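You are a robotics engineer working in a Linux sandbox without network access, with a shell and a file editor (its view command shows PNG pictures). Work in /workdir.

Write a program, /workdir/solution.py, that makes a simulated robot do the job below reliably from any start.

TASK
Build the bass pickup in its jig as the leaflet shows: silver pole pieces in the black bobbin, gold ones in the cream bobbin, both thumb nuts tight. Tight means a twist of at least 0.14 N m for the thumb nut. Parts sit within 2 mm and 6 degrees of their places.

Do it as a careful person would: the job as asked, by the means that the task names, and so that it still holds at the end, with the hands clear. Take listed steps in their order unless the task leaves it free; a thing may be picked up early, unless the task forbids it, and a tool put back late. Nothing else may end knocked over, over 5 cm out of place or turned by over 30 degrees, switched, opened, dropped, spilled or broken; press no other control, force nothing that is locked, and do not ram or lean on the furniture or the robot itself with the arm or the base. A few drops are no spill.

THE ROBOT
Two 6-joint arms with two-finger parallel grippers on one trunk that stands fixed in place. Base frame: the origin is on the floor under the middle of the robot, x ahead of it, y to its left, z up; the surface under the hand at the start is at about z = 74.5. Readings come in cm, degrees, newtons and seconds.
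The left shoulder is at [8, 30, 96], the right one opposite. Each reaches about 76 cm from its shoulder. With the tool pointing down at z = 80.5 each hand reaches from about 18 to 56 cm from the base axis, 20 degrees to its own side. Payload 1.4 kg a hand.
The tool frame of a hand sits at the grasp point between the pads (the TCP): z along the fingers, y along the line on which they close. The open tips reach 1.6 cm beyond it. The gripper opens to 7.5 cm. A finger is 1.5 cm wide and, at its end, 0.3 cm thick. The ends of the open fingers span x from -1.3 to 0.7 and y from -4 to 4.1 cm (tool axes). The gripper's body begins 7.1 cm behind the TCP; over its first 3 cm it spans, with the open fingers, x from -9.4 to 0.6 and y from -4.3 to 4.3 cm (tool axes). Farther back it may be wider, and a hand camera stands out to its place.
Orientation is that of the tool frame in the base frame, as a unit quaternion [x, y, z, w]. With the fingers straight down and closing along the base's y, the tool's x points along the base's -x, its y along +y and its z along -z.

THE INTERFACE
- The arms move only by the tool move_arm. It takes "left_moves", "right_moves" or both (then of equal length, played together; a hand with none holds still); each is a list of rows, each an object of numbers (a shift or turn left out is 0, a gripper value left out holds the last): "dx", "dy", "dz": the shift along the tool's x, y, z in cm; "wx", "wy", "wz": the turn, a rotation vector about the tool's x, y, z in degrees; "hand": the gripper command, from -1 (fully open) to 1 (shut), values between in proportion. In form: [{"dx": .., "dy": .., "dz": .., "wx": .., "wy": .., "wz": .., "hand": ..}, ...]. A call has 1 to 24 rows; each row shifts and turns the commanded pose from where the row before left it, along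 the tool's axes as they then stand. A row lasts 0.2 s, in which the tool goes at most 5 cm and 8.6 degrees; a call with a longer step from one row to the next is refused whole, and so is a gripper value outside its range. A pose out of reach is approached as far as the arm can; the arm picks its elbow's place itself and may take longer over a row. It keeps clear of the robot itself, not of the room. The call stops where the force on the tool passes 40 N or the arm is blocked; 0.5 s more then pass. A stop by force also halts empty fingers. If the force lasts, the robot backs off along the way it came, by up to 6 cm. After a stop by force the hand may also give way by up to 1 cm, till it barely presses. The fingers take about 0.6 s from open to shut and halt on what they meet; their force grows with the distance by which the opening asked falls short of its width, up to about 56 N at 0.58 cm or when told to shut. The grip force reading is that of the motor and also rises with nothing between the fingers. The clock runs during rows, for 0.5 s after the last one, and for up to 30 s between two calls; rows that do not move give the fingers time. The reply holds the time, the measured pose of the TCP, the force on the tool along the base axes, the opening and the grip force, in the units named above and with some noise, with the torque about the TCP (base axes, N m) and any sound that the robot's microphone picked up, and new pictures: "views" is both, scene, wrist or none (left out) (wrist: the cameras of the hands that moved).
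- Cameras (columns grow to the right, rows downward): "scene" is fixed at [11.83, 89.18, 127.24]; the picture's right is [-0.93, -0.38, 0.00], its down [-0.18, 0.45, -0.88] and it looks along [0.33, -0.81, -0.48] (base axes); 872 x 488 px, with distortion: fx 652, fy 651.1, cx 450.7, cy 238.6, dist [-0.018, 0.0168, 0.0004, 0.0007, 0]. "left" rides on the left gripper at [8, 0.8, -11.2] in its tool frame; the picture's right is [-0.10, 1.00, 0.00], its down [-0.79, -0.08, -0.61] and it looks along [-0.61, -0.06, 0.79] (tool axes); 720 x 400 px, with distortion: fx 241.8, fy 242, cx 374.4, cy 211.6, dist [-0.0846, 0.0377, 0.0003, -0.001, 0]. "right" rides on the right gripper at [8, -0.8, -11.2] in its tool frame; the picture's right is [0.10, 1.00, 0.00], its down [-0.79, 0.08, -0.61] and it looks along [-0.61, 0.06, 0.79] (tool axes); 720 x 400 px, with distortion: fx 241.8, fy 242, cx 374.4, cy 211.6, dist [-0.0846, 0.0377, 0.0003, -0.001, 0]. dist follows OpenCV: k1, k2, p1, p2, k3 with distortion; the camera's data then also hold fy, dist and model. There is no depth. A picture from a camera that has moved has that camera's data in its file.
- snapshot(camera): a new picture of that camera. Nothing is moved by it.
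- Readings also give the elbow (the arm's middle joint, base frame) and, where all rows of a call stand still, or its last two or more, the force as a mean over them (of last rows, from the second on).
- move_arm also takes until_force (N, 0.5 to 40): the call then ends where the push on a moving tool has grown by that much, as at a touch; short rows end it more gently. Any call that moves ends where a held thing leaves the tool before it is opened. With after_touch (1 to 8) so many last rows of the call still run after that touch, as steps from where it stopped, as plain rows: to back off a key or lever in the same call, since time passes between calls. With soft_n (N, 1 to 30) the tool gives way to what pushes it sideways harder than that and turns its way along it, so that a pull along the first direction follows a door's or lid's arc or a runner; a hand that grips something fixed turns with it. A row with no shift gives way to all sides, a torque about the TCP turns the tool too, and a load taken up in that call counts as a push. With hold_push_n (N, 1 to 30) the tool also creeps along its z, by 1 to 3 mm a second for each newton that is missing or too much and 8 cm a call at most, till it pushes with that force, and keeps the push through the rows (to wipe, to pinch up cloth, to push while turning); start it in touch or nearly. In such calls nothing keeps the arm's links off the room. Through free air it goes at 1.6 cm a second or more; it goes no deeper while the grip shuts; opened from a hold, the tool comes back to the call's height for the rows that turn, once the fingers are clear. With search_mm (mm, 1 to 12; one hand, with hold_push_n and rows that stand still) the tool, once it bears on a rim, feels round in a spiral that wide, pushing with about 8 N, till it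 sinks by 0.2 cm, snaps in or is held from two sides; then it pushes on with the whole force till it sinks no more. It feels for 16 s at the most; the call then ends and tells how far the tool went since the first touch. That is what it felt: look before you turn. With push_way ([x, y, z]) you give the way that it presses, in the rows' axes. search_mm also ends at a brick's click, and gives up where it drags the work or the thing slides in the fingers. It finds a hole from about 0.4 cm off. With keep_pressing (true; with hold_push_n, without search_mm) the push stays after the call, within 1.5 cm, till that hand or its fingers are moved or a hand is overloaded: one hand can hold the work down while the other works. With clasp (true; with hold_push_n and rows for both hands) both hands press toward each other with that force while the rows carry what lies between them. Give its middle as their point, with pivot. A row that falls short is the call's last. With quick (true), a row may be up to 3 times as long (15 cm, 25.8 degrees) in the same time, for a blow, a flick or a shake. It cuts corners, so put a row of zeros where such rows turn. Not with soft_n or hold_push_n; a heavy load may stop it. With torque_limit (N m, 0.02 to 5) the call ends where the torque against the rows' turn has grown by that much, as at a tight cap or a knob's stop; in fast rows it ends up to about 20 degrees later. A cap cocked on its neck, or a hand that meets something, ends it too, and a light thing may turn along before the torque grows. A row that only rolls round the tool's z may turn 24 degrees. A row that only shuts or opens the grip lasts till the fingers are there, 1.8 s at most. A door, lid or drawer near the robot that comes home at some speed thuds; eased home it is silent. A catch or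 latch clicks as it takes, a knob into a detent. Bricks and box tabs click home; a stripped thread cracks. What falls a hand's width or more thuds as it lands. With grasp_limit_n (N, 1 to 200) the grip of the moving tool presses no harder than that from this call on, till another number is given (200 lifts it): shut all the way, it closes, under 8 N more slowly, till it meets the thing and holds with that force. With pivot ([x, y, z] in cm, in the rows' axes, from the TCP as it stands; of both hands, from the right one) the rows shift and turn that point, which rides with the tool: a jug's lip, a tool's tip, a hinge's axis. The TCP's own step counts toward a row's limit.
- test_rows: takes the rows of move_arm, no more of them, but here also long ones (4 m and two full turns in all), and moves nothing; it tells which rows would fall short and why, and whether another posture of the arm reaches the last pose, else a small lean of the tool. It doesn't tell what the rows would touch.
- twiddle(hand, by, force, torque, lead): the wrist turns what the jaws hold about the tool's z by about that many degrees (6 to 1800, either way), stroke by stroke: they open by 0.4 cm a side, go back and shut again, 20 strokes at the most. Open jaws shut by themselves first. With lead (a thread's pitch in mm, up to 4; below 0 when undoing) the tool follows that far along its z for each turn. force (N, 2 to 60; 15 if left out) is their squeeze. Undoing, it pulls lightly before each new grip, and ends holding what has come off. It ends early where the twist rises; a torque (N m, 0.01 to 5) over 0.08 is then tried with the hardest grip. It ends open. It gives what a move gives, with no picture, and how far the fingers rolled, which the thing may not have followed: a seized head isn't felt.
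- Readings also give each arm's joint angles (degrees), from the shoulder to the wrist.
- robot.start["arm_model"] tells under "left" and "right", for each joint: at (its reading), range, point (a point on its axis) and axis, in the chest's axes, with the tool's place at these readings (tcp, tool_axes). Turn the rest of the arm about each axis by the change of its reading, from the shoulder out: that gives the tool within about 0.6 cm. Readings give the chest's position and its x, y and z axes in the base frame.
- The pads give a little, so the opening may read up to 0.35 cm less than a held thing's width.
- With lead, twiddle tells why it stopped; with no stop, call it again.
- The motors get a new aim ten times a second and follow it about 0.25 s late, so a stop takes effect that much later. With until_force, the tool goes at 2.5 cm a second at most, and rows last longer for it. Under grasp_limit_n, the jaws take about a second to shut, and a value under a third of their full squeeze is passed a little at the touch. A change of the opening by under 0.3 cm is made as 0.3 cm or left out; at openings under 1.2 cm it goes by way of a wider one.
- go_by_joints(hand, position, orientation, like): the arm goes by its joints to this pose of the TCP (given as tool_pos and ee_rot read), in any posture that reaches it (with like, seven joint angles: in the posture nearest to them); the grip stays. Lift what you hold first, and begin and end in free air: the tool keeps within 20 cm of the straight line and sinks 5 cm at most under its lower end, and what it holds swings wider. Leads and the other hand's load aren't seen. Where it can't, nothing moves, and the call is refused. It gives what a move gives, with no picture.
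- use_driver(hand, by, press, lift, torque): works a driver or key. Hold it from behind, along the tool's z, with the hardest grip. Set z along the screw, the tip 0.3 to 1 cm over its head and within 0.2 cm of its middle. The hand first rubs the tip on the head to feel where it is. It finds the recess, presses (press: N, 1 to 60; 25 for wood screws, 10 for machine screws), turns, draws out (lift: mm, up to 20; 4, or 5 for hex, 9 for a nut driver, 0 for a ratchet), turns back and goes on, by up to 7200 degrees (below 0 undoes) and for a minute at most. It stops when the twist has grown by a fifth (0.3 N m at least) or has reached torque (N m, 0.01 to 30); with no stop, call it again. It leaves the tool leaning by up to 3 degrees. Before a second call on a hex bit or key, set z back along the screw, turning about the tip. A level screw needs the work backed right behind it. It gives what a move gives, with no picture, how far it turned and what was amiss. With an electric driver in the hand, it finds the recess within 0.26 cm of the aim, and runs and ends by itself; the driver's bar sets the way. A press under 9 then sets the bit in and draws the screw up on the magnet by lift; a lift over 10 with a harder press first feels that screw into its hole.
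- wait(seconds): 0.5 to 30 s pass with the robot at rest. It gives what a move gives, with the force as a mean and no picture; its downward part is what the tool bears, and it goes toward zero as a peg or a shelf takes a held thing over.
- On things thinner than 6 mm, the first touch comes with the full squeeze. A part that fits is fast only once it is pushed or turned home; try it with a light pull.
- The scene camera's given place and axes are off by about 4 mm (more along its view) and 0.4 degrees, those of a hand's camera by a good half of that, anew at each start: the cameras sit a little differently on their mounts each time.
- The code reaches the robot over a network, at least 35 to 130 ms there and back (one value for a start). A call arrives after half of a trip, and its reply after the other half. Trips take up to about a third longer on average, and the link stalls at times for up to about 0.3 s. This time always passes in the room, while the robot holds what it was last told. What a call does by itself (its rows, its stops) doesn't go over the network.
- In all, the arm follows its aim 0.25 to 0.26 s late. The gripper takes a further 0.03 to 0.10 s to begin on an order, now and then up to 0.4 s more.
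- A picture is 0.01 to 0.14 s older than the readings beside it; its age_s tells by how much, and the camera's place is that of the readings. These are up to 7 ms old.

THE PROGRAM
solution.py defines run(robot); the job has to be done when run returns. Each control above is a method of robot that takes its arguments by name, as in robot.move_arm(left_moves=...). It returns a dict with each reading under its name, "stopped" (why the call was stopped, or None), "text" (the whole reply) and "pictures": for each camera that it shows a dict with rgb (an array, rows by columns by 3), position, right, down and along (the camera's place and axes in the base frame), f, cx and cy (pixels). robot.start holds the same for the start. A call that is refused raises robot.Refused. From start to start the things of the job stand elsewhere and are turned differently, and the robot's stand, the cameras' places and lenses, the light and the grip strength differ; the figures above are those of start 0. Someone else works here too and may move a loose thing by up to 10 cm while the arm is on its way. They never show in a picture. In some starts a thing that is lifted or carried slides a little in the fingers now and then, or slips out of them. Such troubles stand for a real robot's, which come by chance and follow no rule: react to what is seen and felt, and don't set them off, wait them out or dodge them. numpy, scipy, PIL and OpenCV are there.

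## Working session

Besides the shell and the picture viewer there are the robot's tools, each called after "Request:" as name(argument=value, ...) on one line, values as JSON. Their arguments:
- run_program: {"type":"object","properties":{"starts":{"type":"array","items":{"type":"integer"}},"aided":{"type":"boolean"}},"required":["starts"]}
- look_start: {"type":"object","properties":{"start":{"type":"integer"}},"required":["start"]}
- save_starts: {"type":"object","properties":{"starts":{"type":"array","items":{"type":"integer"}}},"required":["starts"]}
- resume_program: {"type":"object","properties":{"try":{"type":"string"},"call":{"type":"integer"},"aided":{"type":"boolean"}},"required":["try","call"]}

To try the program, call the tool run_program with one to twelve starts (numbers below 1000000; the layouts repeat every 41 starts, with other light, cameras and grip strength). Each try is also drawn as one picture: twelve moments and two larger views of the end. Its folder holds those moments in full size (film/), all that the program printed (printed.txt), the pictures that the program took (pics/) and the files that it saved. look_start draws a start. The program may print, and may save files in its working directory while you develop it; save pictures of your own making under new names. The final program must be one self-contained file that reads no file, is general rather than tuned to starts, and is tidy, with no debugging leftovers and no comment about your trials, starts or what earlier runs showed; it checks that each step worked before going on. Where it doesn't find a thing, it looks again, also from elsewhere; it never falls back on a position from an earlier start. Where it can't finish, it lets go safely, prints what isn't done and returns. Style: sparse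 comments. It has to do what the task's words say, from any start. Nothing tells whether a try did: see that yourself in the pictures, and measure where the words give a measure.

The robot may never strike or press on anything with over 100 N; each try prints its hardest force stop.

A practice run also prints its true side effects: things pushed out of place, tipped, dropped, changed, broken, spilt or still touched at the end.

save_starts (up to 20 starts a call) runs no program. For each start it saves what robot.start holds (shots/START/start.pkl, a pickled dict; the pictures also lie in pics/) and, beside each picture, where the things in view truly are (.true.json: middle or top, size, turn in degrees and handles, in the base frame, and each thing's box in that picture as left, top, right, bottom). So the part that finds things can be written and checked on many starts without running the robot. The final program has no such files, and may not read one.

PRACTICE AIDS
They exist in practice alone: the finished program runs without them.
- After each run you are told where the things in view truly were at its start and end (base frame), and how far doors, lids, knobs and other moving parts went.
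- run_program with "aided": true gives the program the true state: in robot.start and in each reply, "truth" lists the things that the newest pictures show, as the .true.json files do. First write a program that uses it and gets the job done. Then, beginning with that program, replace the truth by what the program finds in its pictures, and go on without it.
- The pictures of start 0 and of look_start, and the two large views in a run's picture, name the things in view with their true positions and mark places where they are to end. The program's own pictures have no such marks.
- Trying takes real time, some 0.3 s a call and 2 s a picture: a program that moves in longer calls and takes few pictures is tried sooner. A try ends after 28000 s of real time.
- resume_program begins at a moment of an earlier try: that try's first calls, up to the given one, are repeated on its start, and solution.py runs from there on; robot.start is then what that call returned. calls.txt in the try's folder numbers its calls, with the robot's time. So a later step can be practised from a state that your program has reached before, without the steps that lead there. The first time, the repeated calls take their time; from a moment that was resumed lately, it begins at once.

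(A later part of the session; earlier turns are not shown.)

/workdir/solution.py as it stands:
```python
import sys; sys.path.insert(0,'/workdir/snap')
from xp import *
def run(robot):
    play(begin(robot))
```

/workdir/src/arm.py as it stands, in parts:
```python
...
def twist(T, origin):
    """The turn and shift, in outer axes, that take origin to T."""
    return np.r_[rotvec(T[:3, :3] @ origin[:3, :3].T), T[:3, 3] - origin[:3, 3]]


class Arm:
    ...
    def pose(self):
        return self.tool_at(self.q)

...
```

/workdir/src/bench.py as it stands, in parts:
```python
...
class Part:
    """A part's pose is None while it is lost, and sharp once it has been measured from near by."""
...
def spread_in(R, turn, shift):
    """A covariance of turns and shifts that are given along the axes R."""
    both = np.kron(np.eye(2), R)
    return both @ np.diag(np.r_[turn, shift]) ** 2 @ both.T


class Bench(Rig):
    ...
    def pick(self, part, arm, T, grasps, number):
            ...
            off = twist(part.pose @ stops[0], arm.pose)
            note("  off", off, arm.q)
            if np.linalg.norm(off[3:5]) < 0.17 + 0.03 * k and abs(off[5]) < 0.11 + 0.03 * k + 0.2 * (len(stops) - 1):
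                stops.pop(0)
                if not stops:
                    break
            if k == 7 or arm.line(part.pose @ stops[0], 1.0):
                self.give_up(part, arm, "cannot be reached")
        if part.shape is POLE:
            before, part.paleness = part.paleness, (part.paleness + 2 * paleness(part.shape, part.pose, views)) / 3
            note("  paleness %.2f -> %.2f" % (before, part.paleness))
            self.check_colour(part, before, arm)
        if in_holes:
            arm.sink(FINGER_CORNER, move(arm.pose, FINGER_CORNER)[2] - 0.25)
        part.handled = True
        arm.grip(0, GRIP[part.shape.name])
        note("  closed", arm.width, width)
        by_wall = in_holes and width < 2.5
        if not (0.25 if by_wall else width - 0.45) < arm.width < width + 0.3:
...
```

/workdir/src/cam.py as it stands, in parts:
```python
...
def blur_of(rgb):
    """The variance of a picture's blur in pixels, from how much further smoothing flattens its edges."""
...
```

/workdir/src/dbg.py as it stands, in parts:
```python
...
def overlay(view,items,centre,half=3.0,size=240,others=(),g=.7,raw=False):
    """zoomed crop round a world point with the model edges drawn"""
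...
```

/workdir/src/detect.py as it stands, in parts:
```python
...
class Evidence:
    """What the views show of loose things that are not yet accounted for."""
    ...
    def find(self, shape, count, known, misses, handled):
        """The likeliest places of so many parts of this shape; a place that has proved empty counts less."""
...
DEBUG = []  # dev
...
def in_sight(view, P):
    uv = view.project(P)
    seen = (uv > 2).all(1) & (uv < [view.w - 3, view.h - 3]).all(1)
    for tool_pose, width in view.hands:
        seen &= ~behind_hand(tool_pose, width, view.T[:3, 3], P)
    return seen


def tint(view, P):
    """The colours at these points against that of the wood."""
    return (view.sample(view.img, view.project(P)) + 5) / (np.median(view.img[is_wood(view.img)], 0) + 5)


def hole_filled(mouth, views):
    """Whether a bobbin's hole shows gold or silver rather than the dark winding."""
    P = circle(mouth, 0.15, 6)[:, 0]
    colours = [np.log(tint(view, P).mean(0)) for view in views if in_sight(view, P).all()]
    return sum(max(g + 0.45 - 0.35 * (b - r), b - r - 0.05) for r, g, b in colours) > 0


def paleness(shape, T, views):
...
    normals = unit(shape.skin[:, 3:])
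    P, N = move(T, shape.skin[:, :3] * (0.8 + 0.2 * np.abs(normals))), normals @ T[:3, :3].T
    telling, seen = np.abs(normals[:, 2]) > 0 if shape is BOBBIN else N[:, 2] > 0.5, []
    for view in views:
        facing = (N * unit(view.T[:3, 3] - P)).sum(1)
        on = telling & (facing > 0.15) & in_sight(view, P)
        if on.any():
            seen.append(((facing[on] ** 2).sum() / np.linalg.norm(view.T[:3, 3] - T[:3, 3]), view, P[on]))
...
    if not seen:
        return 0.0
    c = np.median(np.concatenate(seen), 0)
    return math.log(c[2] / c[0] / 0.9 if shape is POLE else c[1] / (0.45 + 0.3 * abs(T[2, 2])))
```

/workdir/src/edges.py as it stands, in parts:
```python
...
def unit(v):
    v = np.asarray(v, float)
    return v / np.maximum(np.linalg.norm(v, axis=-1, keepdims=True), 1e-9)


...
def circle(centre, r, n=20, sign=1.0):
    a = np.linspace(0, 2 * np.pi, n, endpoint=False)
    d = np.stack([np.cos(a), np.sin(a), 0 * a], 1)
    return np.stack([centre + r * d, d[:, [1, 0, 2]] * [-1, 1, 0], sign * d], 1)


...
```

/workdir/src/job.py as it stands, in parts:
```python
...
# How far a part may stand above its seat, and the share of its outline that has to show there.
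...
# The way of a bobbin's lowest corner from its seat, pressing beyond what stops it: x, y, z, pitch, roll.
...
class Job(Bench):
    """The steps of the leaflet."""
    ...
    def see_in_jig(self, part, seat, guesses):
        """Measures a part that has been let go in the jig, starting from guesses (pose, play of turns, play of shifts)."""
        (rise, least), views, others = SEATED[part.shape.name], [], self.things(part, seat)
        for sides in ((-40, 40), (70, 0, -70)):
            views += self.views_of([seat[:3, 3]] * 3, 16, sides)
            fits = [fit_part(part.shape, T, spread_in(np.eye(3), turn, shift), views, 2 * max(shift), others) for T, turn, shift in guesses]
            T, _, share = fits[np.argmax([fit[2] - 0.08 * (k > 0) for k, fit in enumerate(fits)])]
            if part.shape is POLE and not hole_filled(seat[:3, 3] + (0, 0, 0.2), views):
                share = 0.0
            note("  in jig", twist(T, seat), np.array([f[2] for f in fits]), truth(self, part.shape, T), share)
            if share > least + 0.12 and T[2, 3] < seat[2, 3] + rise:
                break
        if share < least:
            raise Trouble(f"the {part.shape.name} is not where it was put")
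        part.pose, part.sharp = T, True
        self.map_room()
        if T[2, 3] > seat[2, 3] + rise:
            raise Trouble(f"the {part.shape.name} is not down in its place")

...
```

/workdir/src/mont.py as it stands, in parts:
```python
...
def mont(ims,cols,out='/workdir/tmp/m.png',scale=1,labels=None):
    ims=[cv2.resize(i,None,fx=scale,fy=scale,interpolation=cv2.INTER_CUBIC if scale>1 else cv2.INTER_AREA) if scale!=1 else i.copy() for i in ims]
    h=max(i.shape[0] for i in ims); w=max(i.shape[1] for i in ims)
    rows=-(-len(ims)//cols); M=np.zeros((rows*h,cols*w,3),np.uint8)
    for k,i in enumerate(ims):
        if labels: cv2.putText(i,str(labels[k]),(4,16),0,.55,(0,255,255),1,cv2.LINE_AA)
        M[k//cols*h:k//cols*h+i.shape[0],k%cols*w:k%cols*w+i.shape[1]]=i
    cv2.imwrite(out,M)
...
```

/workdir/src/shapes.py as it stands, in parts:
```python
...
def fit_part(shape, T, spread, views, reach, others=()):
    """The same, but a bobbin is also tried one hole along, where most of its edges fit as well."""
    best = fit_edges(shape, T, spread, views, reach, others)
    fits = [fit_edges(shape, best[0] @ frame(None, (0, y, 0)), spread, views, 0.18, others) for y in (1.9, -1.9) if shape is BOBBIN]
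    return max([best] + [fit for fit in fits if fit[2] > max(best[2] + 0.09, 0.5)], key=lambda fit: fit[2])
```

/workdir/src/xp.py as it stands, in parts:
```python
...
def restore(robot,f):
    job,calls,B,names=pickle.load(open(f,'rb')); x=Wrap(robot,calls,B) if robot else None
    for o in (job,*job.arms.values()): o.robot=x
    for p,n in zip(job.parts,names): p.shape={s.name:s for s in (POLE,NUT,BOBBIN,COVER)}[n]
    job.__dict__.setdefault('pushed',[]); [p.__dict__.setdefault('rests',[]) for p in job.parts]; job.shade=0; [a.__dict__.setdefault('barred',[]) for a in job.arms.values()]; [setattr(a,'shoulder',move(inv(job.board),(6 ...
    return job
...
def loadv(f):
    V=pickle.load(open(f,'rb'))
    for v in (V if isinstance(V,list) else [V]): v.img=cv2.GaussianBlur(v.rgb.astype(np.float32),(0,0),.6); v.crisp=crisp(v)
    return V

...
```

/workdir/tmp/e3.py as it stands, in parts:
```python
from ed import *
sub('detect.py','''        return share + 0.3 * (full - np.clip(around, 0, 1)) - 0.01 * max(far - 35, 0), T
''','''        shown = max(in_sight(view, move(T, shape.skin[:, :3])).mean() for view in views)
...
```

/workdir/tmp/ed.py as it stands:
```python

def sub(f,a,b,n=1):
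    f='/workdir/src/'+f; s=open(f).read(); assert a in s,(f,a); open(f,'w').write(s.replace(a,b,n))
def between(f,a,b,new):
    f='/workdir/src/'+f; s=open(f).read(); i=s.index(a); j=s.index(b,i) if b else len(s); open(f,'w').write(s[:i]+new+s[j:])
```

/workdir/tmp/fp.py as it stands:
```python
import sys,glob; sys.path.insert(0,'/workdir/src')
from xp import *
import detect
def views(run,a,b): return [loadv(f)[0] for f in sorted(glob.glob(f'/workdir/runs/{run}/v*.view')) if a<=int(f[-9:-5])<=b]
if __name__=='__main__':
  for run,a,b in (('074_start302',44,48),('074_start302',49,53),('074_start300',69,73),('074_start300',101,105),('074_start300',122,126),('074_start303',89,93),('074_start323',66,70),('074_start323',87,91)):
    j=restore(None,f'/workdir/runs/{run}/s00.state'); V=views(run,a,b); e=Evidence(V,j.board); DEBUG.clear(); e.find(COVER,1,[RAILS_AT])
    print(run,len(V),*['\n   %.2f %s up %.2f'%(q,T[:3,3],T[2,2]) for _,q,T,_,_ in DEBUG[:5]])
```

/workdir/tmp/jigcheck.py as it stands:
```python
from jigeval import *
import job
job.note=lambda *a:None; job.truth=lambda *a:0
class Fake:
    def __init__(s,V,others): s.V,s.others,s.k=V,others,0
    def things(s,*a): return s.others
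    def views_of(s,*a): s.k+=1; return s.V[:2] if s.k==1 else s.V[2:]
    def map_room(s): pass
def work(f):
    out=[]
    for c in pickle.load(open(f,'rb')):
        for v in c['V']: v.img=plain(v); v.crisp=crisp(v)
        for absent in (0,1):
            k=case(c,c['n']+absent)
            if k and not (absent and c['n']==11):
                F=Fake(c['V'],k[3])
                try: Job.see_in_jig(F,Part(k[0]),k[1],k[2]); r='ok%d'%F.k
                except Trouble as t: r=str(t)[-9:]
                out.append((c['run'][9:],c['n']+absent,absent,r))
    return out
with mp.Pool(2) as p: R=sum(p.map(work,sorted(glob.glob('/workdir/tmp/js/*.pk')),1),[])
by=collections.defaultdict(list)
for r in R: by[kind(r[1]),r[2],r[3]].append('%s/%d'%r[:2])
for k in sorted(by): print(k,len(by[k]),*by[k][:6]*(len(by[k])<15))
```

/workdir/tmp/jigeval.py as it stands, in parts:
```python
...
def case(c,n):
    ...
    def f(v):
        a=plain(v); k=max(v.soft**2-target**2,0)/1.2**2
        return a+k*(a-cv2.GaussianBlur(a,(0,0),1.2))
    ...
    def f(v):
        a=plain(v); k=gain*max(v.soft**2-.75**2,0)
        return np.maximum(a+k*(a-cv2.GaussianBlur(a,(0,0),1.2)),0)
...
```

```bash
cd /workdir; grep -h "in jig" runs/090_start1036/log.txt | sed 's/\] \[[^]]*\]/]/' | cut -c1-90 | head -12; cat > tmp/pv.py <<'E'
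from fp import *
ims=[]
for run,s,a,b in (('090_start1036','s04',223,231),('090_start110','s04',209,217)):
    j=restore(None,f'/workdir/runs/{run}/{s}.state'); V=views(run,a,b)
    part=min([p for p in j.parts if p.fitted and p.shape is POLE],key=lambda p:abs(p.pose[1,3]+.95)); T=part.pose; others=j.things(part,T)
    for v in V:
        F=fit_part(POLE,T,spread_in(np.eye(3),[.5]*3,(.1,.1,.03)),[v],.2,others); print(v.hand,v.agree,'%.2f'%F[2],twist(F[0],T)[3:],unit(v.T[:3,3]-T[:3,3]),v.f,'%.2f'%blur_of(v.rgb)**.5)
    ims+=[overlay(v,[(POLE,T)],T[:3,3],1.8,250,others) for v in V]
mont(ims,5)
E
cd tmp; python pv.py
```

```text
  in jig [-0.04  0.11  0.04  0.05  0.   -0.01] TRUE[-0.04 -0.02 -0.04] t0 y0 #105 0.672626
  in jig [-0.46 -5.22 -0.01  0.15 -0.02 -0.01] TRUE[-0.09 -0.1  -0.04] t0 y0 #140 0.357495
  in jig [-0.73 -6.95 -0.14  0.16 -0.02 -0.01] TRUE[-0.11 -0.09 -0.04] t0 y0 #146 0.378849
  in jig [-0.03 -0.05  0.   -0.06  0.03 -0.03] TRUE[ 0.03 -0.07  0.04] t0 y-13 #194 0.4191
  in jig [-0.03  0.04 -0.    0.05  0.04  0.01] TRUE[-0.09 -0.09  0.  ] t0 y-86 #225 0.3092
  in jig [-0.05 -0.01  0.   -0.03  0.03 -0.02] TRUE[-0.01 -0.07  0.03] t0 y-86 #231 0.3248
  in jig [-0.01 -0.04  0.   -0.05  0.   -0.02] TRUE[ 0.   -0.05  0.03] t0 y23 #284 0.36066
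  in jig [ 0.04  0.01  0.   -0.02 -0.03  0.01] TRUE[-0.02 -0.01  0.  ] t0 y-31 #312 0.2943
  in jig [ 0.   -0.06 -0.   -0.1  -0.01 -0.02] TRUE[ 0.05 -0.03  0.03] t0 y-31 #318 0.3952
  in jig [-0.01 -0.05  0.   -0.05  0.02 -0.01] TRUE[ 0.01 -0.06  0.01] t0 y57 #364 0.48757
  in jig [-0.01 -0.05 -0.   -0.06  0.01 -0.  ] TRUE[ 0.03 -0.05  0.01] t0 y-69 #394 0.4197
  in jig [-0.   -0.01 -0.   -0.03 -0.   -0.  ] TRUE[-0.01 -0.04  0.  ] t0 y-46 #425 0.4131
left 276 0.45 [-0.04  0.01 -0.  ] [-0.18  0.46  0.87] [242.  242.2] 1.11
left 262 0.46 [ 0.11 -0.    0.01] [-0.46 -0.21  0.86] [241.98 242.18] 1.14
left 259 0.55 [-0.07 -0.08 -0.01] [-0.41 -0.3   0.86] [242.02 242.22] 1.13
left 300 0.55 [-0.08 -0.05 -0.  ] [-0.46  0.2   0.86] [242.02 242.22] 1.12
left 224 0.57 [-0.02  0.02 -0.  ] [-0.06  0.49  0.87] [242.01 242.21] 1.13
right 195 0.34 [ 0.02  0.02 -0.  ] [-0.25  0.01  0.97] [241.75 241.95] 1.08
right 183 0.39 [-0.04  0.07  0.  ] [ 0.01 -0.35  0.94] [241.74 241.94] 1.10
right 192 0.56 [-0.06 -0.07 -0.  ] [ 0.06 -0.16  0.99] [241.74 241.94] 1.12
right 247 0.73 [-0.07 -0.08 -0.  ] [-0.24 -0.24  0.94] [241.75 241.95] 1.13
right 237 0.38 [ 0.05 -0.02 -0.  ] [-0.16  0.04  0.99] [241.78 241.98] 1.11
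```

View /workdir/tmp/m.png

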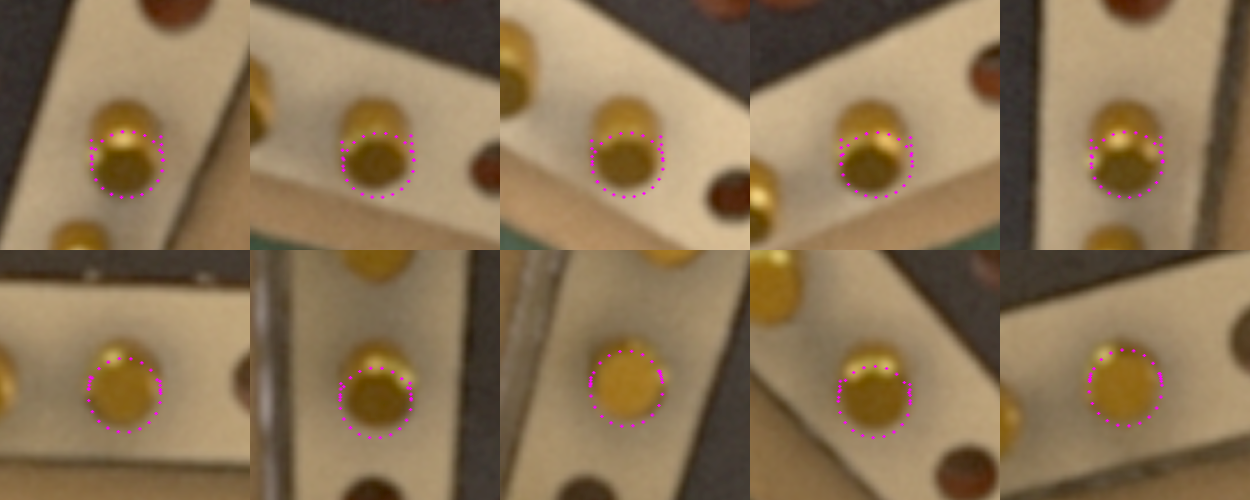

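```bash
cd /workdir/tmp; grep -n "SEATED" -B1 ../src/job.py | head -4; python - <<'E'
from ed import *
between('job.py','SEATED = {','\n','SEATED = {"bobbin": (0.1, 0.27, 0.38), "pole": (0.2, 0.15, 0.36), "cover": (0.18, 0.34, 0.4), "nut": (0.2, 0.22, 0.32)}')
sub('job.py','(rise, least), views','(rise, least, sure), views')
sub('job.py','share > least + 0.12 and','share > sure and')
sub('job.py','fit[2] - 0.08 * (k > 0) for k','fit[2] - 0.04 * (k > 0) - 0.06 * (fit[0][2, 3] > seat[2, 3] + rise) for k')
E
cat > offcheck.py <<'E'
from jigeval import *
import job,re
job.note=lambda *a:None; job.truth=lambda *a:0
class Fake:
    def __init__(s,V,others): s.V,s.others,s.k=V,others,0
    def things(s,*a): return s.others
    def views_of(s,*a): s.k+=1; return s.V[:2] if s.k==1 else s.V[2:]
    def map_room(s): pass
for d in sorted(glob.glob('/workdir/runs/06[1239]_*')+glob.glob('/workdir/runs/07[016]_*')+glob.glob('/workdir/runs/08[079]_*')+glob.glob('/workdir/runs/090_*')):
    nums=sorted(int(f[-9:-5]) for f in glob.glob(d+'/v*.view')); n=-1; prev=None
    for l in open(d+'/log.txt'):
        if l.startswith('>>>'): n+=1
        m=re.match(r'\s+in jig \[(.*?)\] \[(.*?)\] TRUE\[(.*?)\].*#(\d+)',l)
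        if not m: prev=None; continue
        tw,sh,tr=(np.array(x.split(),float) for x in m.groups()[:3]); N=int(m.group(4)); k=5 if prev else 2; prev=N
        if k<5 or n>10: continue
        V=[loadv(d+'/v%04d.view'%i)[0] for i in [i for i in nums if i<=N][-k:]]; j=restore(None,d+'/s%02d.state'%n)
        c=case(dict(things=[(p.shape.name,p.pose) for p in j.parts if p.fitted],studs=j.studs,plate=j.plate),n); F=Fake(V,c[3])
        try: Job.see_in_jig(F,Part(c[0]),c[1],c[2]); r='ok%d'%F.k
        except Trouble as t: r=str(t)[-5:]
        print(d.split('start')[1],n,'BAD' if abs(tw[5]+tr[2])>.12 else 'good',r,end='; ')
E
export OMP_NUM_THREADS=1 OPENBLAS_NUM_THREADS=1; python offcheck.py; echo; python jigcheck.py
```

```text
5-# How far a part may stand above its seat, and the share of its outline that has to show there.
6:SEATED = {"bobbin": (0.1, 0.27), "pole": (0.2, 0.22), "cover": (0.18, 0.34), "nut": (0.2, 0.22)}
--
48-        """Measures a part that has been let go in the jig, starting from guesses (pose, play of turns, play of shifts)."""
56 0 BAD place; 59 0 BAD place; 59 0 BAD place; 59 0 BAD place; 64 1 BAD place; 110 2 good ok2; 110 3 good ok2; 85 1 good ok2; 104 5 good ok1; 130 4 good ok2; 189 0 BAD place; 189 0 BAD place; 230 0 BAD place; 233 0 BAD place; 252 0 BAD place; 328 10 BAD place; 329 0 BAD place; 329 0 BAD place; 329 0 BAD place; 330 1 BAD place; 330 1 BAD s put; 336 1 BAD place; 343 1 BAD place; 343 1 BAD place; 343 1 BAD place; 343 1 BAD place; 1029 1 BAD place; 394 0 BAD place; 1036 1 good ok2; 1036 1 good ok2; 1036 3 good ok2; 1036 5 good ok2; 110 1 good ok1; 110 3 good ok2; 314 10 good ok1; 
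('black', 0, 'ok1') 57
('black', 0, 'ok2') 8 110/1 85/1 85/1 104/1 95/1 336/1
('black', 1, 'its place') 26
('black', 1, 'ok2') 2 236/1 260/1
('black', 1, 't was put') 35
('cover', 0, 'ok1') 57
('cover', 1, 't was put') 58
('cream', 0, 'ok1') 63
('gold', 0, 'ok1') 244
('gold', 0, 'ok2') 4 110/2 110/2 130/4 130/4
('gold', 1, 'its place') 1 394/5
('gold', 1, 'ok2') 5 230/4 238/3 250/3 394/2 394/4
('gold', 1, 't was put') 246
('nut', 0, 'ok1') 165
('nut', 0, 'ok2') 1 230/11
('nut', 1, 't was put') 57
('silver', 0, 'ok1') 238
('silver', 1, 't was put') 241
```

```bash
cd /workdir/tmp; python - <<'E'
from ed import *
between('detect.py','def hole_filled','def paleness','''def filling(mouth, views):
    """Above 0 where steep views show gold or silver in a bobbin's hole, below 0 where they show the dark winding."""
    P = circle(mouth, 0.15, 6)[:, 0]
    colours = [np.log(tint(view, P).mean(0)) for view in views if in_sight(view, P).all() and unit(view.T[:3, 3] - mouth)[2] > 0.6]
    return sum(max(g + 0.45 - 0.35 * (b - r), b - r - 0.05) for r, g, b in colours)


''')
between('job.py','            if part.shape is POLE and not hole_filled','            note("  in jig"','''            if part.shape is POLE:
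                share += min(filling(seat[:3, 3] + (0, 0, 0.2), views), 0.17)
''')
sub('job.py','"pole": (0.2, 0.15, 0.36)','"pole": (0.2, 0.31, 0.45)')
sub('job.py','and the share of its outline that has to show there.','the share of its outline that has to show there, and the share that leaves no doubt.')
E
export OMP_NUM_THREADS=1 OPENBLAS_NUM_THREADS=1; python jigcheck.py | grep "gold\|silver"; python offcheck.py | tr ';' '\n' | grep good | tr '\n' ';'
```

```text
('gold', 0, 'ok1') 247
('gold', 0, 'ok2') 1 230/3
('gold', 1, 't was put') 252
('silver', 0, 'ok1') 236
('silver', 0, 'ok2') 2 230/8 1029/6
('silver', 1, 'its place') 1 394/7
('silver', 1, 't was put') 240
 110 2 good ok2; 110 3 good ok1; 85 1 good ok2; 104 5 good ok1; 130 4 good ok1; 1036 1 good ok2; 1036 1 good ok2; 1036 3 good ok1; 1036 5 good ok1; 110 1 good ok1; 110 3 good ok1; 314 10 good ok1;
```

```bash
cd /workdir; sed -n '/>>> black/,/<<< black/p' runs/090_start314/log.txt | cut -c1-175 | head -60; ls -d runs/*start29 runs/*start70 runs/*start193 runs/*start111 runs/*start1013 2>/dev/null
```

```text
>>> black bobbin
stud [ 0.03 -6.14  2.95] 0.4482515975026033 [(array([0. , 0. , 2.8]), -90.0)]
stud [0.04 6.09 2.95] 0.491275636068814 [(array([0. , 0. , 2.8]), -90.0)]
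bobbin [ 1.21 -0.01  2.96] [-0.02 -0.03  0.13 -0.02  0.02  0.01] TRUE[-0.01  0.01 -0.06] t0 y0 #119
found bobbin [-8.45 35.13 -0.26] [-0.04  0.04  1.  ] -0.60 TRUE[-0.15 -0.13  0.46] t6 y-4 #125
route bobbin [-8.45 35.13 -0.26] left cost 1.9 direct 1.9 start 0.9 to [-1.45  0.48  4.06] [ 0.17 -0.05  0.98] G [  0. -44.   0.] [-0.66  0.    1.85]
  refit bobbin share 0.28 [0.01 0.07 1.39 0.56 0.03 0.  ] [137] TRUE[-0.71 -0.16  0.46] t6 y-4 #127
  off [-0.17  0.35  1.02  0.64 -0.17 -2.3 ] [ 10.95  22.94 135.55 -21.62 -10.57 -10.41]
  refit bobbin share 0.28 [-0.12 -0.04  1.4   0.16 -0.02  0.01] [101] TRUE[-0.87 -0.14  0.45] t6 y-4 #129
  off [-0.03 -0.11  1.58  0.14 -0.19 -0.1 ] [ 10.36  28.37 134.29 -25.6   -9.72  -9.4 ]
  refit bobbin share 0.28 [-0.08 -0.06  0.12 -0.    0.04  0.  ] [101] TRUE[-0.86 -0.17  0.44] t6 y-4 #131
  off [-0.12 -0.07  0.24 -0.01  0.   -0.08] [  9.68  28.52 134.31 -26.09  -8.11  -7.9 ]
  short [ 0.23  0.26  0.19  1.48 -0.06 -0.39] [  9.38  30.44 134.29 -30.01  -7.91  -7.2 ]
  refit bobbin share 0.25 [ 0.01  0.06 -0.07  0.09  0.05  0.  ] [81] TRUE[-1.05 -0.13  0.44] t6 y-2 #134
  off [-0.03  2.04 -0.07 -0.66  0.1  -0.65] [  9.43  30.42 134.28 -30.11  -8.09  -7.3 ]
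  short [ 0.07  0.23 -0.04  1.12  0.   -0.05] [  9.61  30.54 134.17 -29.32  -8.1   -7.7 ]
  refit bobbin share 0.26 [ 0.02  0.12 -0.71  0.01  0.06 -0.  ] [90] TRUE[-1.06 -0.18  0.44] t6 y-2 #137
  off [-0.1   1.25 -0.54 -0.41  0.11 -0.42] [  9.64  30.49 134.01 -29.    -8.28  -7.7 ]
  refit bobbin share 0.25 [-0.14  0.2   0.08 -0.01  0.   -0.  ] [81] TRUE[-1.05 -0.19  0.45] t6 y-2 #139
  off [-0.11  1.09  0.32 -0.49  0.09 -0.37] [  9.99  30.68 133.41 -28.    -9.1   -8.4 ]
  refit bobbin share 0.25 [-0.23  0.19  2.96  0.11  0.05  0.  ] [90] TRUE[-1.26 -0.23  0.45] t6 y-2 #141
  off [-0.26  1.3   2.82 -0.32 -0.15 -0.35] [ 10.41  30.73 133.48 -28.11  -9.09  -8.3 ]
  refit bobbin share 0.31 [-0.   -0.02  2.56  0.03 -0.03  0.01] [82] TRUE[-1.28 -0.21  0.44] t6 y-1 #143
  off [ 0.04  0.86  2.59 -0.24 -0.3  -0.23] [  9.75  30.8  133.51 -28.09  -6.82  -5.79]
Trying again: the bobbin cannot be reached
stud [ 0.03 -6.14  2.95] 0.4018419665748498 [(array([0. , 0. , 2.8]), -90.0)]
stud [0.02 6.07 2.95] 0.42222384581225686 [(array([0. , 0. , 2.8]), -90.0)]
bobbin [1.22 0.01 2.95] [ 0.   -0.05  0.13  0.01  0.04  0.  ] TRUE[-0.02 -0.01 -0.05] t0 y0 #152
found bobbin [-8.81 35.18 -0.14] [-0.01  0.07  1.  ] -0.52 TRUE[ 0.01 -0.08  0.34] t6 y-1 #156
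route bobbin [-8.81 35.18 -0.14] left cost 2.2 direct 2.2 start 1.2 to [-1.47  0.47  4.06] [ 0.17 -0.05  0.98] G [  0. -44.   0.] [-0.66  0.    1.85]
  refit bobbin share 0.47 [-0.03 -0.33  3.47  0.56 -0.01  0.01] [136] TRUE[-0.55 -0.07  0.33] t6 y-1 #158
  off [-0.27 -0.03  3.14  0.35 -0.4  -2.15] [ 11.44  23.11 133.21 -17.19 -10.98  -9.2 ]
  refit bobbin share 0.45 [-0.01 -0.26  1.85  0.14  0.09  0.02] [121] TRUE[-0.69 -0.16  0.31] t6 y-1 #160
  off [ 0.28 -0.43  1.82  0.07  0.13  0.08] [  9.89  27.91 133.47 -22.72  -8.    -5.4 ]
  short [ 0.22  0.36  0.45  0.13 -0.36  0.  ] [  9.21  29.35 133.58 -25.91  -5.9   -3.9 ]
  refit bobbin share 0.40 [ 0.07 -0.22  0.18  0.04  0.01  0.02] [99] TRUE[-0.73 -0.18  0.29] t6 y-2 #163
  off [-0.34  0.8   0.26 -0.51  0.   -0.53] [  9.22  29.29 133.59 -26.    -5.99  -3.9 ]
  short [-0.11  0.33  0.3   0.27  0.03  0.1 ] [  9.51  29.41 133.91 -26.49  -6.1   -3.8 ]
  refit bobbin share 0.43 [-0.03 -0.3   1.79 -0.12  0.05  0.01] [104] TRUE[-0.72 -0.23  0.28] t6 y0 #166
  off [-0.33  0.63  2.   -0.55 -0.01 -0.38] [  9.44  29.5  133.94 -26.68  -5.99  -3.9 ]
  short [-0.04  0.03  0.19  1.09  0.19  0.16] [  9.2   29.52 134.76 -28.32  -4.7   -2.3 ]
  refit bobbin share 0.45 [ 0.03 -0.22  1.26 -0.07 -0.01  0.01] [68] TRUE[-0.74 -0.12  0.27] t6 y1 #169
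  off [-0.09  1.1   1.45 -0.6  -0.16 -0.36] [  9.28  29.54 134.72 -28.29  -4.91  -2.3 ]
  short [-0.14  0.15  0.37  0.42  0.01  0.02] [  8.88  29.26 135.09 -28.31  -3.41  -1.  ]
  refit bobbin share 0.46 [-0.11 -0.19  1.37 -0.16  0.04  0.01] [82] TRUE[-0.68 -0.16  0.25] t6 y3 #172
  off [-0.27  0.79  1.32 -0.65 -0.17 -0.36] [  8.93  29.32 135.04 -28.38  -3.49  -1.1 ]
  short [-0.17  0.16  0.07  0.95 -0.13  0.11] [  8.69  29.01 136.07 -29.51  -2.2    0.1 ]
  refit bobbin share 0.40 [-0.04 -0.2   0.9  -0.15  0.05  0.  ] [79] TRUE[-0.74 -0.21  0.25] t6 y5 #175
  off [-0.37  0.88  0.86 -0.55 -0.21 -0.33] [  8.79  29.07 136.01 -29.49  -2.41   0.  ]
  refit bobbin share 0.48 [-0.1  -0.17  1.95 -0.16 -0.04  0.01] [76] TRUE[-0.68 -0.17  0.24] t6 y6 #177
  off [-0.06  0.73  1.69 -0.61 -0.25 -0.34] [  8.61  28.92 136.31 -29.6   -1.7    1.1 ]
Trying again: the bobbin cannot be reached
stud [ 0.05 -6.19  2.95] 0.45602640624537955 [(array([0. , 0. , 2.8]), -90.0)]
stud [0.03 6.1  2.95] 0.3591035320474663 [(array([0. , 0. , 2.8]), -90.0)]
bobbin [1.22 0.01 2.95] [ 0.01 -0.05  0.19 -0.01  0.05  0.  ] TRUE[-0.02 -0.01 -0.05] t0 y0 #186
found bobbin [-9.43 35.24  0.18] [0.   0.11 0.99] -0.62 TRUE[ 0.03 -0.04  0.02] t6 y7 #190
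route bobbin [-9.43 35.24  0.18] left cost 1.8 direct 1.8 start 0.8 to [-1.45  0.46  4.06] [ 0.17 -0.05  0.98] G [  0. -44.   0.] [-0.66  0.    1.85]
  refit bobbin share 0.55 [ 0.05 -0.19 -0.11  0.02  0.01 -0.  ] [148] TRUE[ 0.01 -0.05  0.02] t6 y7 #192
  off [ 0.06  0.53  0.   -0.18 -0.27 -2.28] [ 11.24  21.16 134.5  -16.6   -7.49  -1.7 ]
  refit bobbin share 0.61 [ 0.09 -0.18  0.07 -0.   -0.07 -0.01] [102] TRUE[0.02 0.02 0.03] t6 y7 #194
runs/026_start29
runs/027_start29
runs/058_start29
runs/059_start29
runs/067_start193
runs/069_start193
runs/073_start1013
```

```bash
cd /workdir/tmp; export OMP_NUM_THREADS=1 OPENBLAS_NUM_THREADS=1; python - <<'E'
from fp import *
run='090_start314'; j=restore(None,f'/workdir/runs/{run}/s01.state'); V=views(run,120,125); print(len(V))
part=[p for p in j.parts if p.shape is BOBBIN and not p.fitted][0]; print(part.pose[:3,3])
for plain in (0,1):
    if plain:
        for v in V: v.crisp=v.img
    for seed in range(4):
        e=Evidence(V,j.board); e.chance=np.random.default_rng(seed); DEBUG.clear(); e.find(BOBBIN,1,j.things(part),[],False)
        print(plain,*['%.2f %s'%(q,T[:3,3]) for _,q,T,_,_ in DEBUG[:3]])
    T,_,s=fit_part(BOBBIN,part.pose,np.diag([2.7,2.7,6,.25,.25,.05])**2,V,.3,j.things(part)); print(' from last',T[:3,3],s)
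E
cat ../runs/073_start1013/printed.txt | uniq -c; grep -v "^  " ../runs/069_start193/log.txt | cut -c1-200 | sed -n 1,40p
```

```text
2
[-8.66 35.06  0.26]
0 0.65 [-8.45 35.13 -0.26] 0.63 [-8.5  35.06  0.33] 0.47 [-8.78 34.99  0.78]
0 0.68 [-8.67 35.08  0.25] 0.55 [-8.58 35.12  0.53] 0.50 [-8.77 35.11  0.47]
0 0.69 [-8.67 35.09  0.24] 0.50 [-8.45 35.12  0.22] 0.50 [-8.59 35.09  0.54]
0 0.69 [-8.66 35.09  0.22] 0.67 [-8.61 35.08  0.18] 0.48 [-8.8  35.1   0.55]
 from last [-8.65 35.09  0.2 ] 0.45051785080874124
1 0.61 [-8.39 35.13 -0.27] 0.58 [-8.5  35.06  0.33] 0.44 [-8.78 34.99  0.79]
1 0.64 [-8.68 35.08  0.26] 0.52 [-8.58 35.11  0.53] 0.46 [-8.78 35.1   0.48]
1 0.64 [-8.67 35.09  0.24] 0.48 [-8.46 35.1   0.23] 0.47 [-8.58 35.07  0.54]
1 0.65 [-8.66 35.08  0.23] 0.62 [-8.61 35.08  0.18] 0.44 [-8.81 35.09  0.56]
 from last [-8.65 35.09  0.2 ] 0.40765539201430984
     14 Trying again: the bobbin is out of the hands' reach
      1 Not done: cream bobbin, black bobbin, gold pole 1, gold pole 2, gold pole 3, gold pole 4, silver pole 1, silver pole 2, silver pole 3, silver pole 4, cover, thumb nut 1, thumb nut 2
found cover [ 11.94 -17.48   0.99] [ 0. -0.  1.] 0.00 TRUE[-0.04 -0.02  0.01] t0 y18 #48
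found bobbin [-18.37  13.15  -0.29] [-0.   -0.01  1.  ] -0.71 TRUE[-0.03 -0.05 -0.01] t0 y-66 #48
found bobbin [14.36 17.8   0.37] [ 0.4  -0.01  0.92] 0.81 TRUE[-0.06 -0.1   0.03] t23 y-7 #48
found nut [-10.59  -0.47   1.05] [0.63 0.78 0.  ] 0.00 TRUE[-0.01 -0.03  0.05] t90 y51 #48
found nut [ -0.16 -21.66   1.09] [-0.97  0.23  0.  ] 0.00 TRUE[-0.04 -0.04  0.01] t90 y-14 #48
found pole [-12.2   -6.32   1.06] [-0.  0.  1.] -0.72 TRUE[-0.    0.02  0.04] t0 y-41 #48
found pole [-23.68  -7.54   0.13] [-0.  0.  1.] -0.92 TRUE[-0.02 -0.06  0.07] t0 y-41 #48
found pole [-13.41  27.83   1.09] [-0. -0.  1.] -0.36 TRUE[ 0.01 -0.03  0.01] t0 y-69 #48
found pole [-9.9   9.12  1.07] [0. 0. 1.] 0.76 TRUE[-0.   -0.02  0.03] t0 y64 #48
found pole [-5.51 33.71  0.17] [0. 0. 1.] 0.71 TRUE[ 0.01 -0.11  0.03] t0 y72 #48
found pole [-9.94 35.33  0.17] [0. 0. 1.] 0.80 TRUE[ 0.04 -0.03  0.03] t0 y-42 #48
found pole [-14.7  -30.91  -0.5 ] [-0.99 -0.17  0.  ] -0.71 TRUE[-0.    0.01  0.1 ] t90 y11 #48
found pole [-22.32 -12.3    0.14] [0. 0. 1.] 0.38 TRUE[0.02 0.   0.06] t0 y27 #48
>>> cream bobbin
stud [ 0.04 -6.09  2.95] 0.5142334236467515 [(array([0. , 0. , 2.8]), -90.0)]
stud [0.   6.06 2.95] 0.43089826468476145 [(array([0. , 0. , 2.8]), -90.0)]
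found bobbin [14.29 17.8   0.44] [ 0.4  -0.01  0.91] 0.41 TRUE[ 0.01 -0.1  -0.04] t23 y-7 #64
route bobbin [14.29 17.8   0.44] left cost inf direct inf start inf to [0.91 0.5  4.06] [ 0.17 -0.05  0.98] G [ 41.  41. -83.] [0.   0.95 3.81]
rough bobbin [14.29 17.8   0.44] left 14.0 [  0.33  90.74  20.    87.   -53.67  76.24] 2.2 [0.   0.95 3.81]
Trying again: the bobbin is out of the hands' reach
stud [ 0.04 -6.08  2.95] 0.5011229126815329 [(array([0. , 0. , 2.8]), -90.0)]
stud [0.   6.08 2.95] 0.5146073340729832 [(array([0. , 0. , 2.8]), -90.0)]
found bobbin [14.67 17.71  0.32] [-0.58  0.1   0.81] 0.46 TRUE[-0.37 -0.01  0.08] t23 y-7 #82
route bobbin [14.67 17.71  0.32] left cost inf direct inf start inf to [0.91 0.5  4.06] [ 0.17 -0.05  0.98] G [ 41.  41. -83.] [0.   0.95 3.81]
rough bobbin [14.67 17.71  0.32] left 14.0 [  1.16  92.21  20.    37.4  -60.36  78.88] 2.2 [0.   0.95 3.81]
push bobbin [14.67 17.71  0.32] yaw -6 left [14.86 21.69 -0.33] -3 [-0.43  0.75 -0.5 ] [13.54 20.52] [0.37 3.94] 1.0
found bobbin [15.28 18.25 -0.22] [ 0.04 -0.01  1.  ] 0.33 TRUE[-0.08 -0.05 -0.08] t0 y-1 #97
route bobbin [15.28 18.25 -0.22] left cost inf direct inf start inf to [0.91 0.5  4.06] [ 0.17 -0.05  0.98] G [ 41.  41. -83.] [0.   0.95 3.81]
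rough bobbin [15.28 18.25 -0.22] left 14.0 [  0.72  89.06  20.25  72.67 -54.1   86.51] 2.2 [0.   0.95 3.81]
push bobbin [15.28 18.25 -0.22] yaw -1 left [15.35 16.85 -0.31] 0 [-0.   -0.83 -0.56] [13.49 23.91] [ 0. -2.] 0.0
found bobbin [15.44 17.28 -0.22] [ 0.04 -0.01  1.  ] 0.42 TRUE[-0.04 -0.08 -0.08] t0 y0 #112
route bobbin [15.44 17.28 -0.22] left cost inf direct inf start inf to [0.91 0.5  4.06] [ 0.17 -0.05  0.98] G [ 41.  41. -83.] [0.   0.95 3.81]
rough bobbin [15.44 17.28 -0.22] left 14.0 [ -0.04  88.96  20.22  69.7  -54.09  89.94] 2.2 [0.   0.95 3.81]
push bobbin [15.44 17.28 -0.22] yaw 1 left [15.61 19.25 -0.31] -3 [-0.45  0.78 -0.44] [14.29 20.25] [0.32 1.98] 1.0
found bobbin [15.55 19.01 -0.22] [ 0.04 -0.01  1.  ] 0.46 TRUE[-0.05 -0.11 -0.08] t0 y-4 #127
route bobbin [15.55 19.01 -0.22] left cost inf direct inf start inf to [0.91 0.5  4.06] [ 0.17 -0.05  0.98] G [ 41.  41. -83.] [0.   0.95 3.81]
rough bobbin [15.55 19.01 -0.22] left 14.0 [  1.27  89.03  20.24  76.   -53.85  81.98] 2.2 [0.   0.95 3.81]
push bobbin [15.55 19.01 -0.22] yaw -3 left [16.05 22.97 -0.3 ] -7 [-0.45  0.78 -0.44] [14.58 21.98] [0.67 3.95] 1.0
found bobbin [15.95 22.53 -0.21] [ 0.05 -0.01  1.  ] 0.75 TRUE[-0.05 -0.03 -0.09] t0 y-8 #142
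route bobbin [15.95 22.53 -0.21] left cost inf direct inf start inf to [0.91 0.5  4.06] [ 0.17 -0.05  0.98] G [ 41.  41. -83.] [0.   0.95 3.81]
```

View /workdir/runs/073_start1013/film.png

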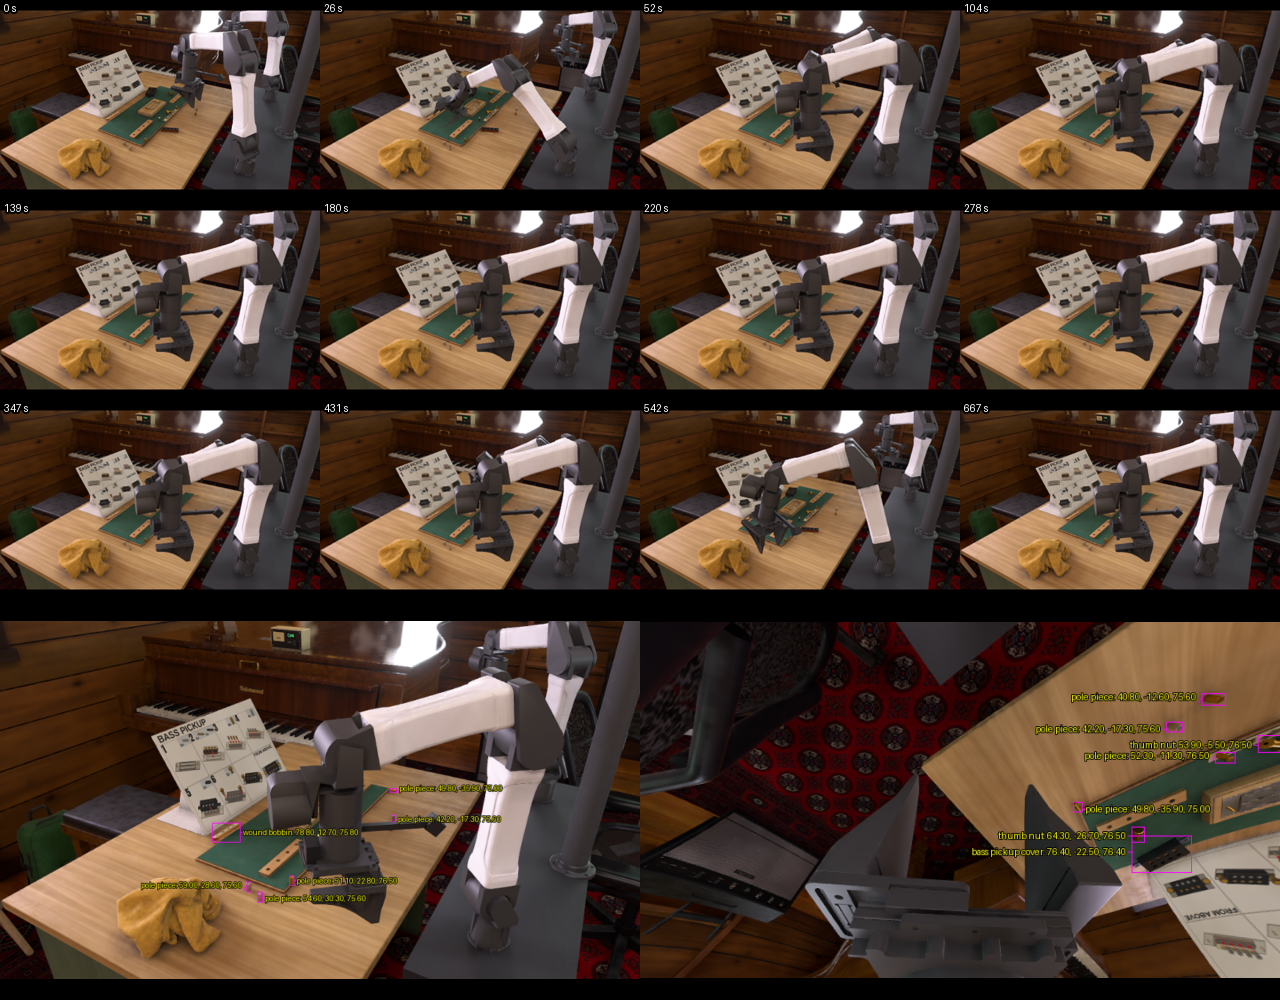

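```bash
cd /workdir/tmp; python ../src/build.py /workdir/solution.py; cd ..; python -c "import solution"; cp solution.py old/solution_091.py; rm -rf old/src_091; cp -r src old/src_091; diff old/solution_088.py solution.py | grep '^>' | cut -c1-165
```

```text
unused set()
[] 2243 lines; longest 160
> def blur_of(rgb):
>     """The variance of a picture's blur in pixels, from how much further smoothing flattens its edges."""
>     smooth = [cv2.GaussianBlur(rgb.mean(2, np.float32), (0, 0), sigma) for sigma in (0.8, 1.6)]
>     on = cv2.Canny(np.uint8(smooth[1]), 30, 30, L2gradient=True) > 0
>     fine, coarse = (cv2.Scharr(g, -1, 1, 0)[on] ** 2 + cv2.Scharr(g, -1, 0, 1)[on] ** 2 + 1 for g in smooth)
>     ratio = max(float(np.median(np.r_[fine / coarse, 4])), 1.88)
>     return (1.6 ** 2 - 0.8 ** 2 * ratio) / (ratio - 1)
> 
> 
>         self.crisp = self.img + 1.5 * max(blur_of(self.rgb) - 0.56, 0) * (self.img - cv2.GaussianBlur(self.img, (0, 0), 1.2))
>     """Offsets along n to the strongest nearby edges, and their contrast. A gate judges colours, so it gets the unsharpened picture."""
>     s, img = np.arange(-reach - 2.5, reach + 2.51, 0.5), view.img if gate else view.crisp
>     prof = (view.sample(img, at) + view.sample(img, at + side) + view.sample(img, at - side)) / 3
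> def tint(view, P):
>     """The colours at these points against that of the wood."""
>     return (view.sample(view.img, view.project(P)) + 5) / (np.median(view.img[is_wood(view.img)], 0) + 5)
> 
> 
> def filling(mouth, views):
>     """Above 0 where steep views show gold or silver in a bobbin's hole, below 0 where they show the dark winding."""
>     P = circle(mouth, 0.15, 6)[:, 0]
>     colours = [np.log(tint(view, P).mean(0)) for view in views if in_sight(view, P).all() and unit(view.T[:3, 3] - mouth)[2] > 0.6]
>     return sum(max(g + 0.45 - 0.35 * (b - r), b - r - 0.05) for r, g, b in colours)
> 
> 
>     """Above 0 for a silver pole or a cream bobbin, by its median tint. Slanting views glare, so they come last."""
>     seen = [tint(view, P) for worth, view, P in sorted(seen, key=lambda s: -s[0])[:3] if worth > 0.4 * max(s[0] for s in seen)]
> # How far a part may stand above its seat, the share of its outline that has to show there, and the share that leaves no doubt.
> SEATED = {"bobbin": (0.1, 0.27, 0.38), "pole": (0.2, 0.31, 0.45), "cover": (0.18, 0.34, 0.4), "nut": (0.2, 0.22, 0.32)}
>         (rise, least, sure), views, others = SEATED[part.shape.name], [], self.things(part, seat)
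>             T, _, share = fits[np.argmax([fit[2] - 0.04 * (k > 0) - 0.06 * (fit[0][2, 3] > seat[2, 3] + rise) for k, fit in enumerate(fits)])]
>             if part.shape is POLE:
>                 share += min(filling(seat[:3, 3] + (0, 0, 0.2), views), 0.17)
>             if share > sure and T[2, 3] < seat[2, 3] + rise:
>     def sits(self, part, seat, guesses):
>         """Whether an earlier attempt has left the part in its place after all."""
>         if np.linalg.norm(part.pose[:2, 3] - seat[:2, 3]) > 0.6:
>             return False
>         try:
>             self.see_in_jig(part, seat, guesses)
>         except Trouble:
>             return False
>         return True
> 
>         seat = frame(None, mouth - (0, 0, 0.2))
>         goal, guesses = raised(seat, 0.5), [(raised(seat, z), [0.5 + z] * 3, (0.1, 0.1, 0.03 + z / 10)) for z in (0.0, 0.7, 1.3)]
>         if not self.sits(part, seat, guesses):
>             self.fetch(part, goal)
>             self.engage(raised(self.carry(goal, 2.3), 0.8), [mouth], 0.7)
>             self.release(seat)
>             self.see_in_jig(part, seat, guesses)
>         on_stud = raised(goal, 0.1), [(raised(goal, -z), [1.0] * 3, (0.06, 0.06, 0.15)) for z in (0.0, 0.3)]
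>         if not self.sits(part, *on_stud):
>             self.see_in_jig(part, *on_stud)
```

Request:
run_program(starts=[1048,1049,1050,1051,1052,1053,1054,1055,1056,1057,1058,1059])

```text
start 1048: the simulator could not run this start; take another

start 1049: the simulator could not run this start; take another

start 1050: the simulator could not run this start; take another

start 1051: the simulator could not run this start; take another

start 1052: the simulator could not run this start; take another

start 1053: the simulator could not run this start; take another

start 1054: the simulator could not run this start; take another

start 1055: the simulator could not run this start; take another

start 1056: the simulator could not run this start; take another

start 1057: the simulator could not run this start; take another

start 1058: the simulator could not run this start; take another

start 1059: the simulator could not run this start; take another
```

```bash
cd /workdir; df -h /workdir /tmp | cat; free -m; ps aux --sort=-%mem | head -5 | cut -c1-160; ls -d runs/09*; ls runs/091_start1048 2>/dev/null | head; du -sh tmp runs 2>/dev/null
```

```text
Filesystem      Size  Used Avail Use% Mounted on
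/dev/vda        252G   42G   40G  52% /
/dev/vda        252G   42G   40G  52% /
               total        used        free      shared  buff/cache   available
Mem:            3984         429        2783          13        1062        3555
Swap:              0           0           0
USER       PID %CPU %MEM    VSZ   RSS TTY      STAT START   TIME COMMAND
root         1  0.9  0.3  68124 14944 ?        S<Ll Jan03   9:33 /process_api --firecracker-init --addr 0.0.0.0:2024 --max-ws-buffer-size 32768 --block-local-co
agent     6122  0.0  0.1   7112  4240 ?        R    14:32   0:00 ps aux --sort=-%mem
agent     6124  0.0  0.0   7696  3364 ?        S    14:32   0:00 cut -c1-160
runs/090_start1036
runs/090_start110
runs/090_start314
runs/091_start1048
runs/091_start1049
runs/091_start1050
runs/091_start1051
runs/091_start1052
runs/091_start1053
runs/091_start1054
runs/091_start1055
runs/091_start1056
runs/091_start1057
runs/091_start1058
runs/091_start1059
pics
printed.txt
solution.py
1.4G	tmp
39G	runs
```

```bash
cd /workdir; for d in runs/091_*; do echo "$d pics=$(ls $d/pics 2>/dev/null | wc -l) last=$(ls -t $d/pics 2>/dev/null | head -1) $(stat -c %y $d/pics 2>/dev/null | cut -c12-19) printed: $(cat $d/printed.txt 2>/dev/null | tail -3 | tr '\n' '|' | cut -c1-300)"; done
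```

```text
runs/091_start1048 pics=48 last=000_left.json 13:59:21 printed: 
runs/091_start1049 pics=48 last=000_left.json 13:59:41 printed: 
runs/091_start1050 pics=42 last=000_left.json 14:00:01 printed: 
runs/091_start1051 pics=48 last=000_left.json 13:59:18 printed: 
runs/091_start1052 pics=46 last=000_left.json 13:59:15 printed: 
runs/091_start1053 pics=44 last=000_left.json 13:59:14 printed: 
runs/091_start1054 pics=48 last=000_left.json 14:00:12 printed: 
runs/091_start1055 pics=46 last=000_left.json 14:00:04 printed: 
runs/091_start1056 pics=48 last=000_left.json 13:59:35 printed: 
runs/091_start1057 pics=48 last=000_left.json 13:59:41 printed: 
runs/091_start1058 pics=44 last=000_left.json 13:59:36 printed: 
runs/091_start1059 pics=42 last=000_left.json 13:59:57 printed: 
```

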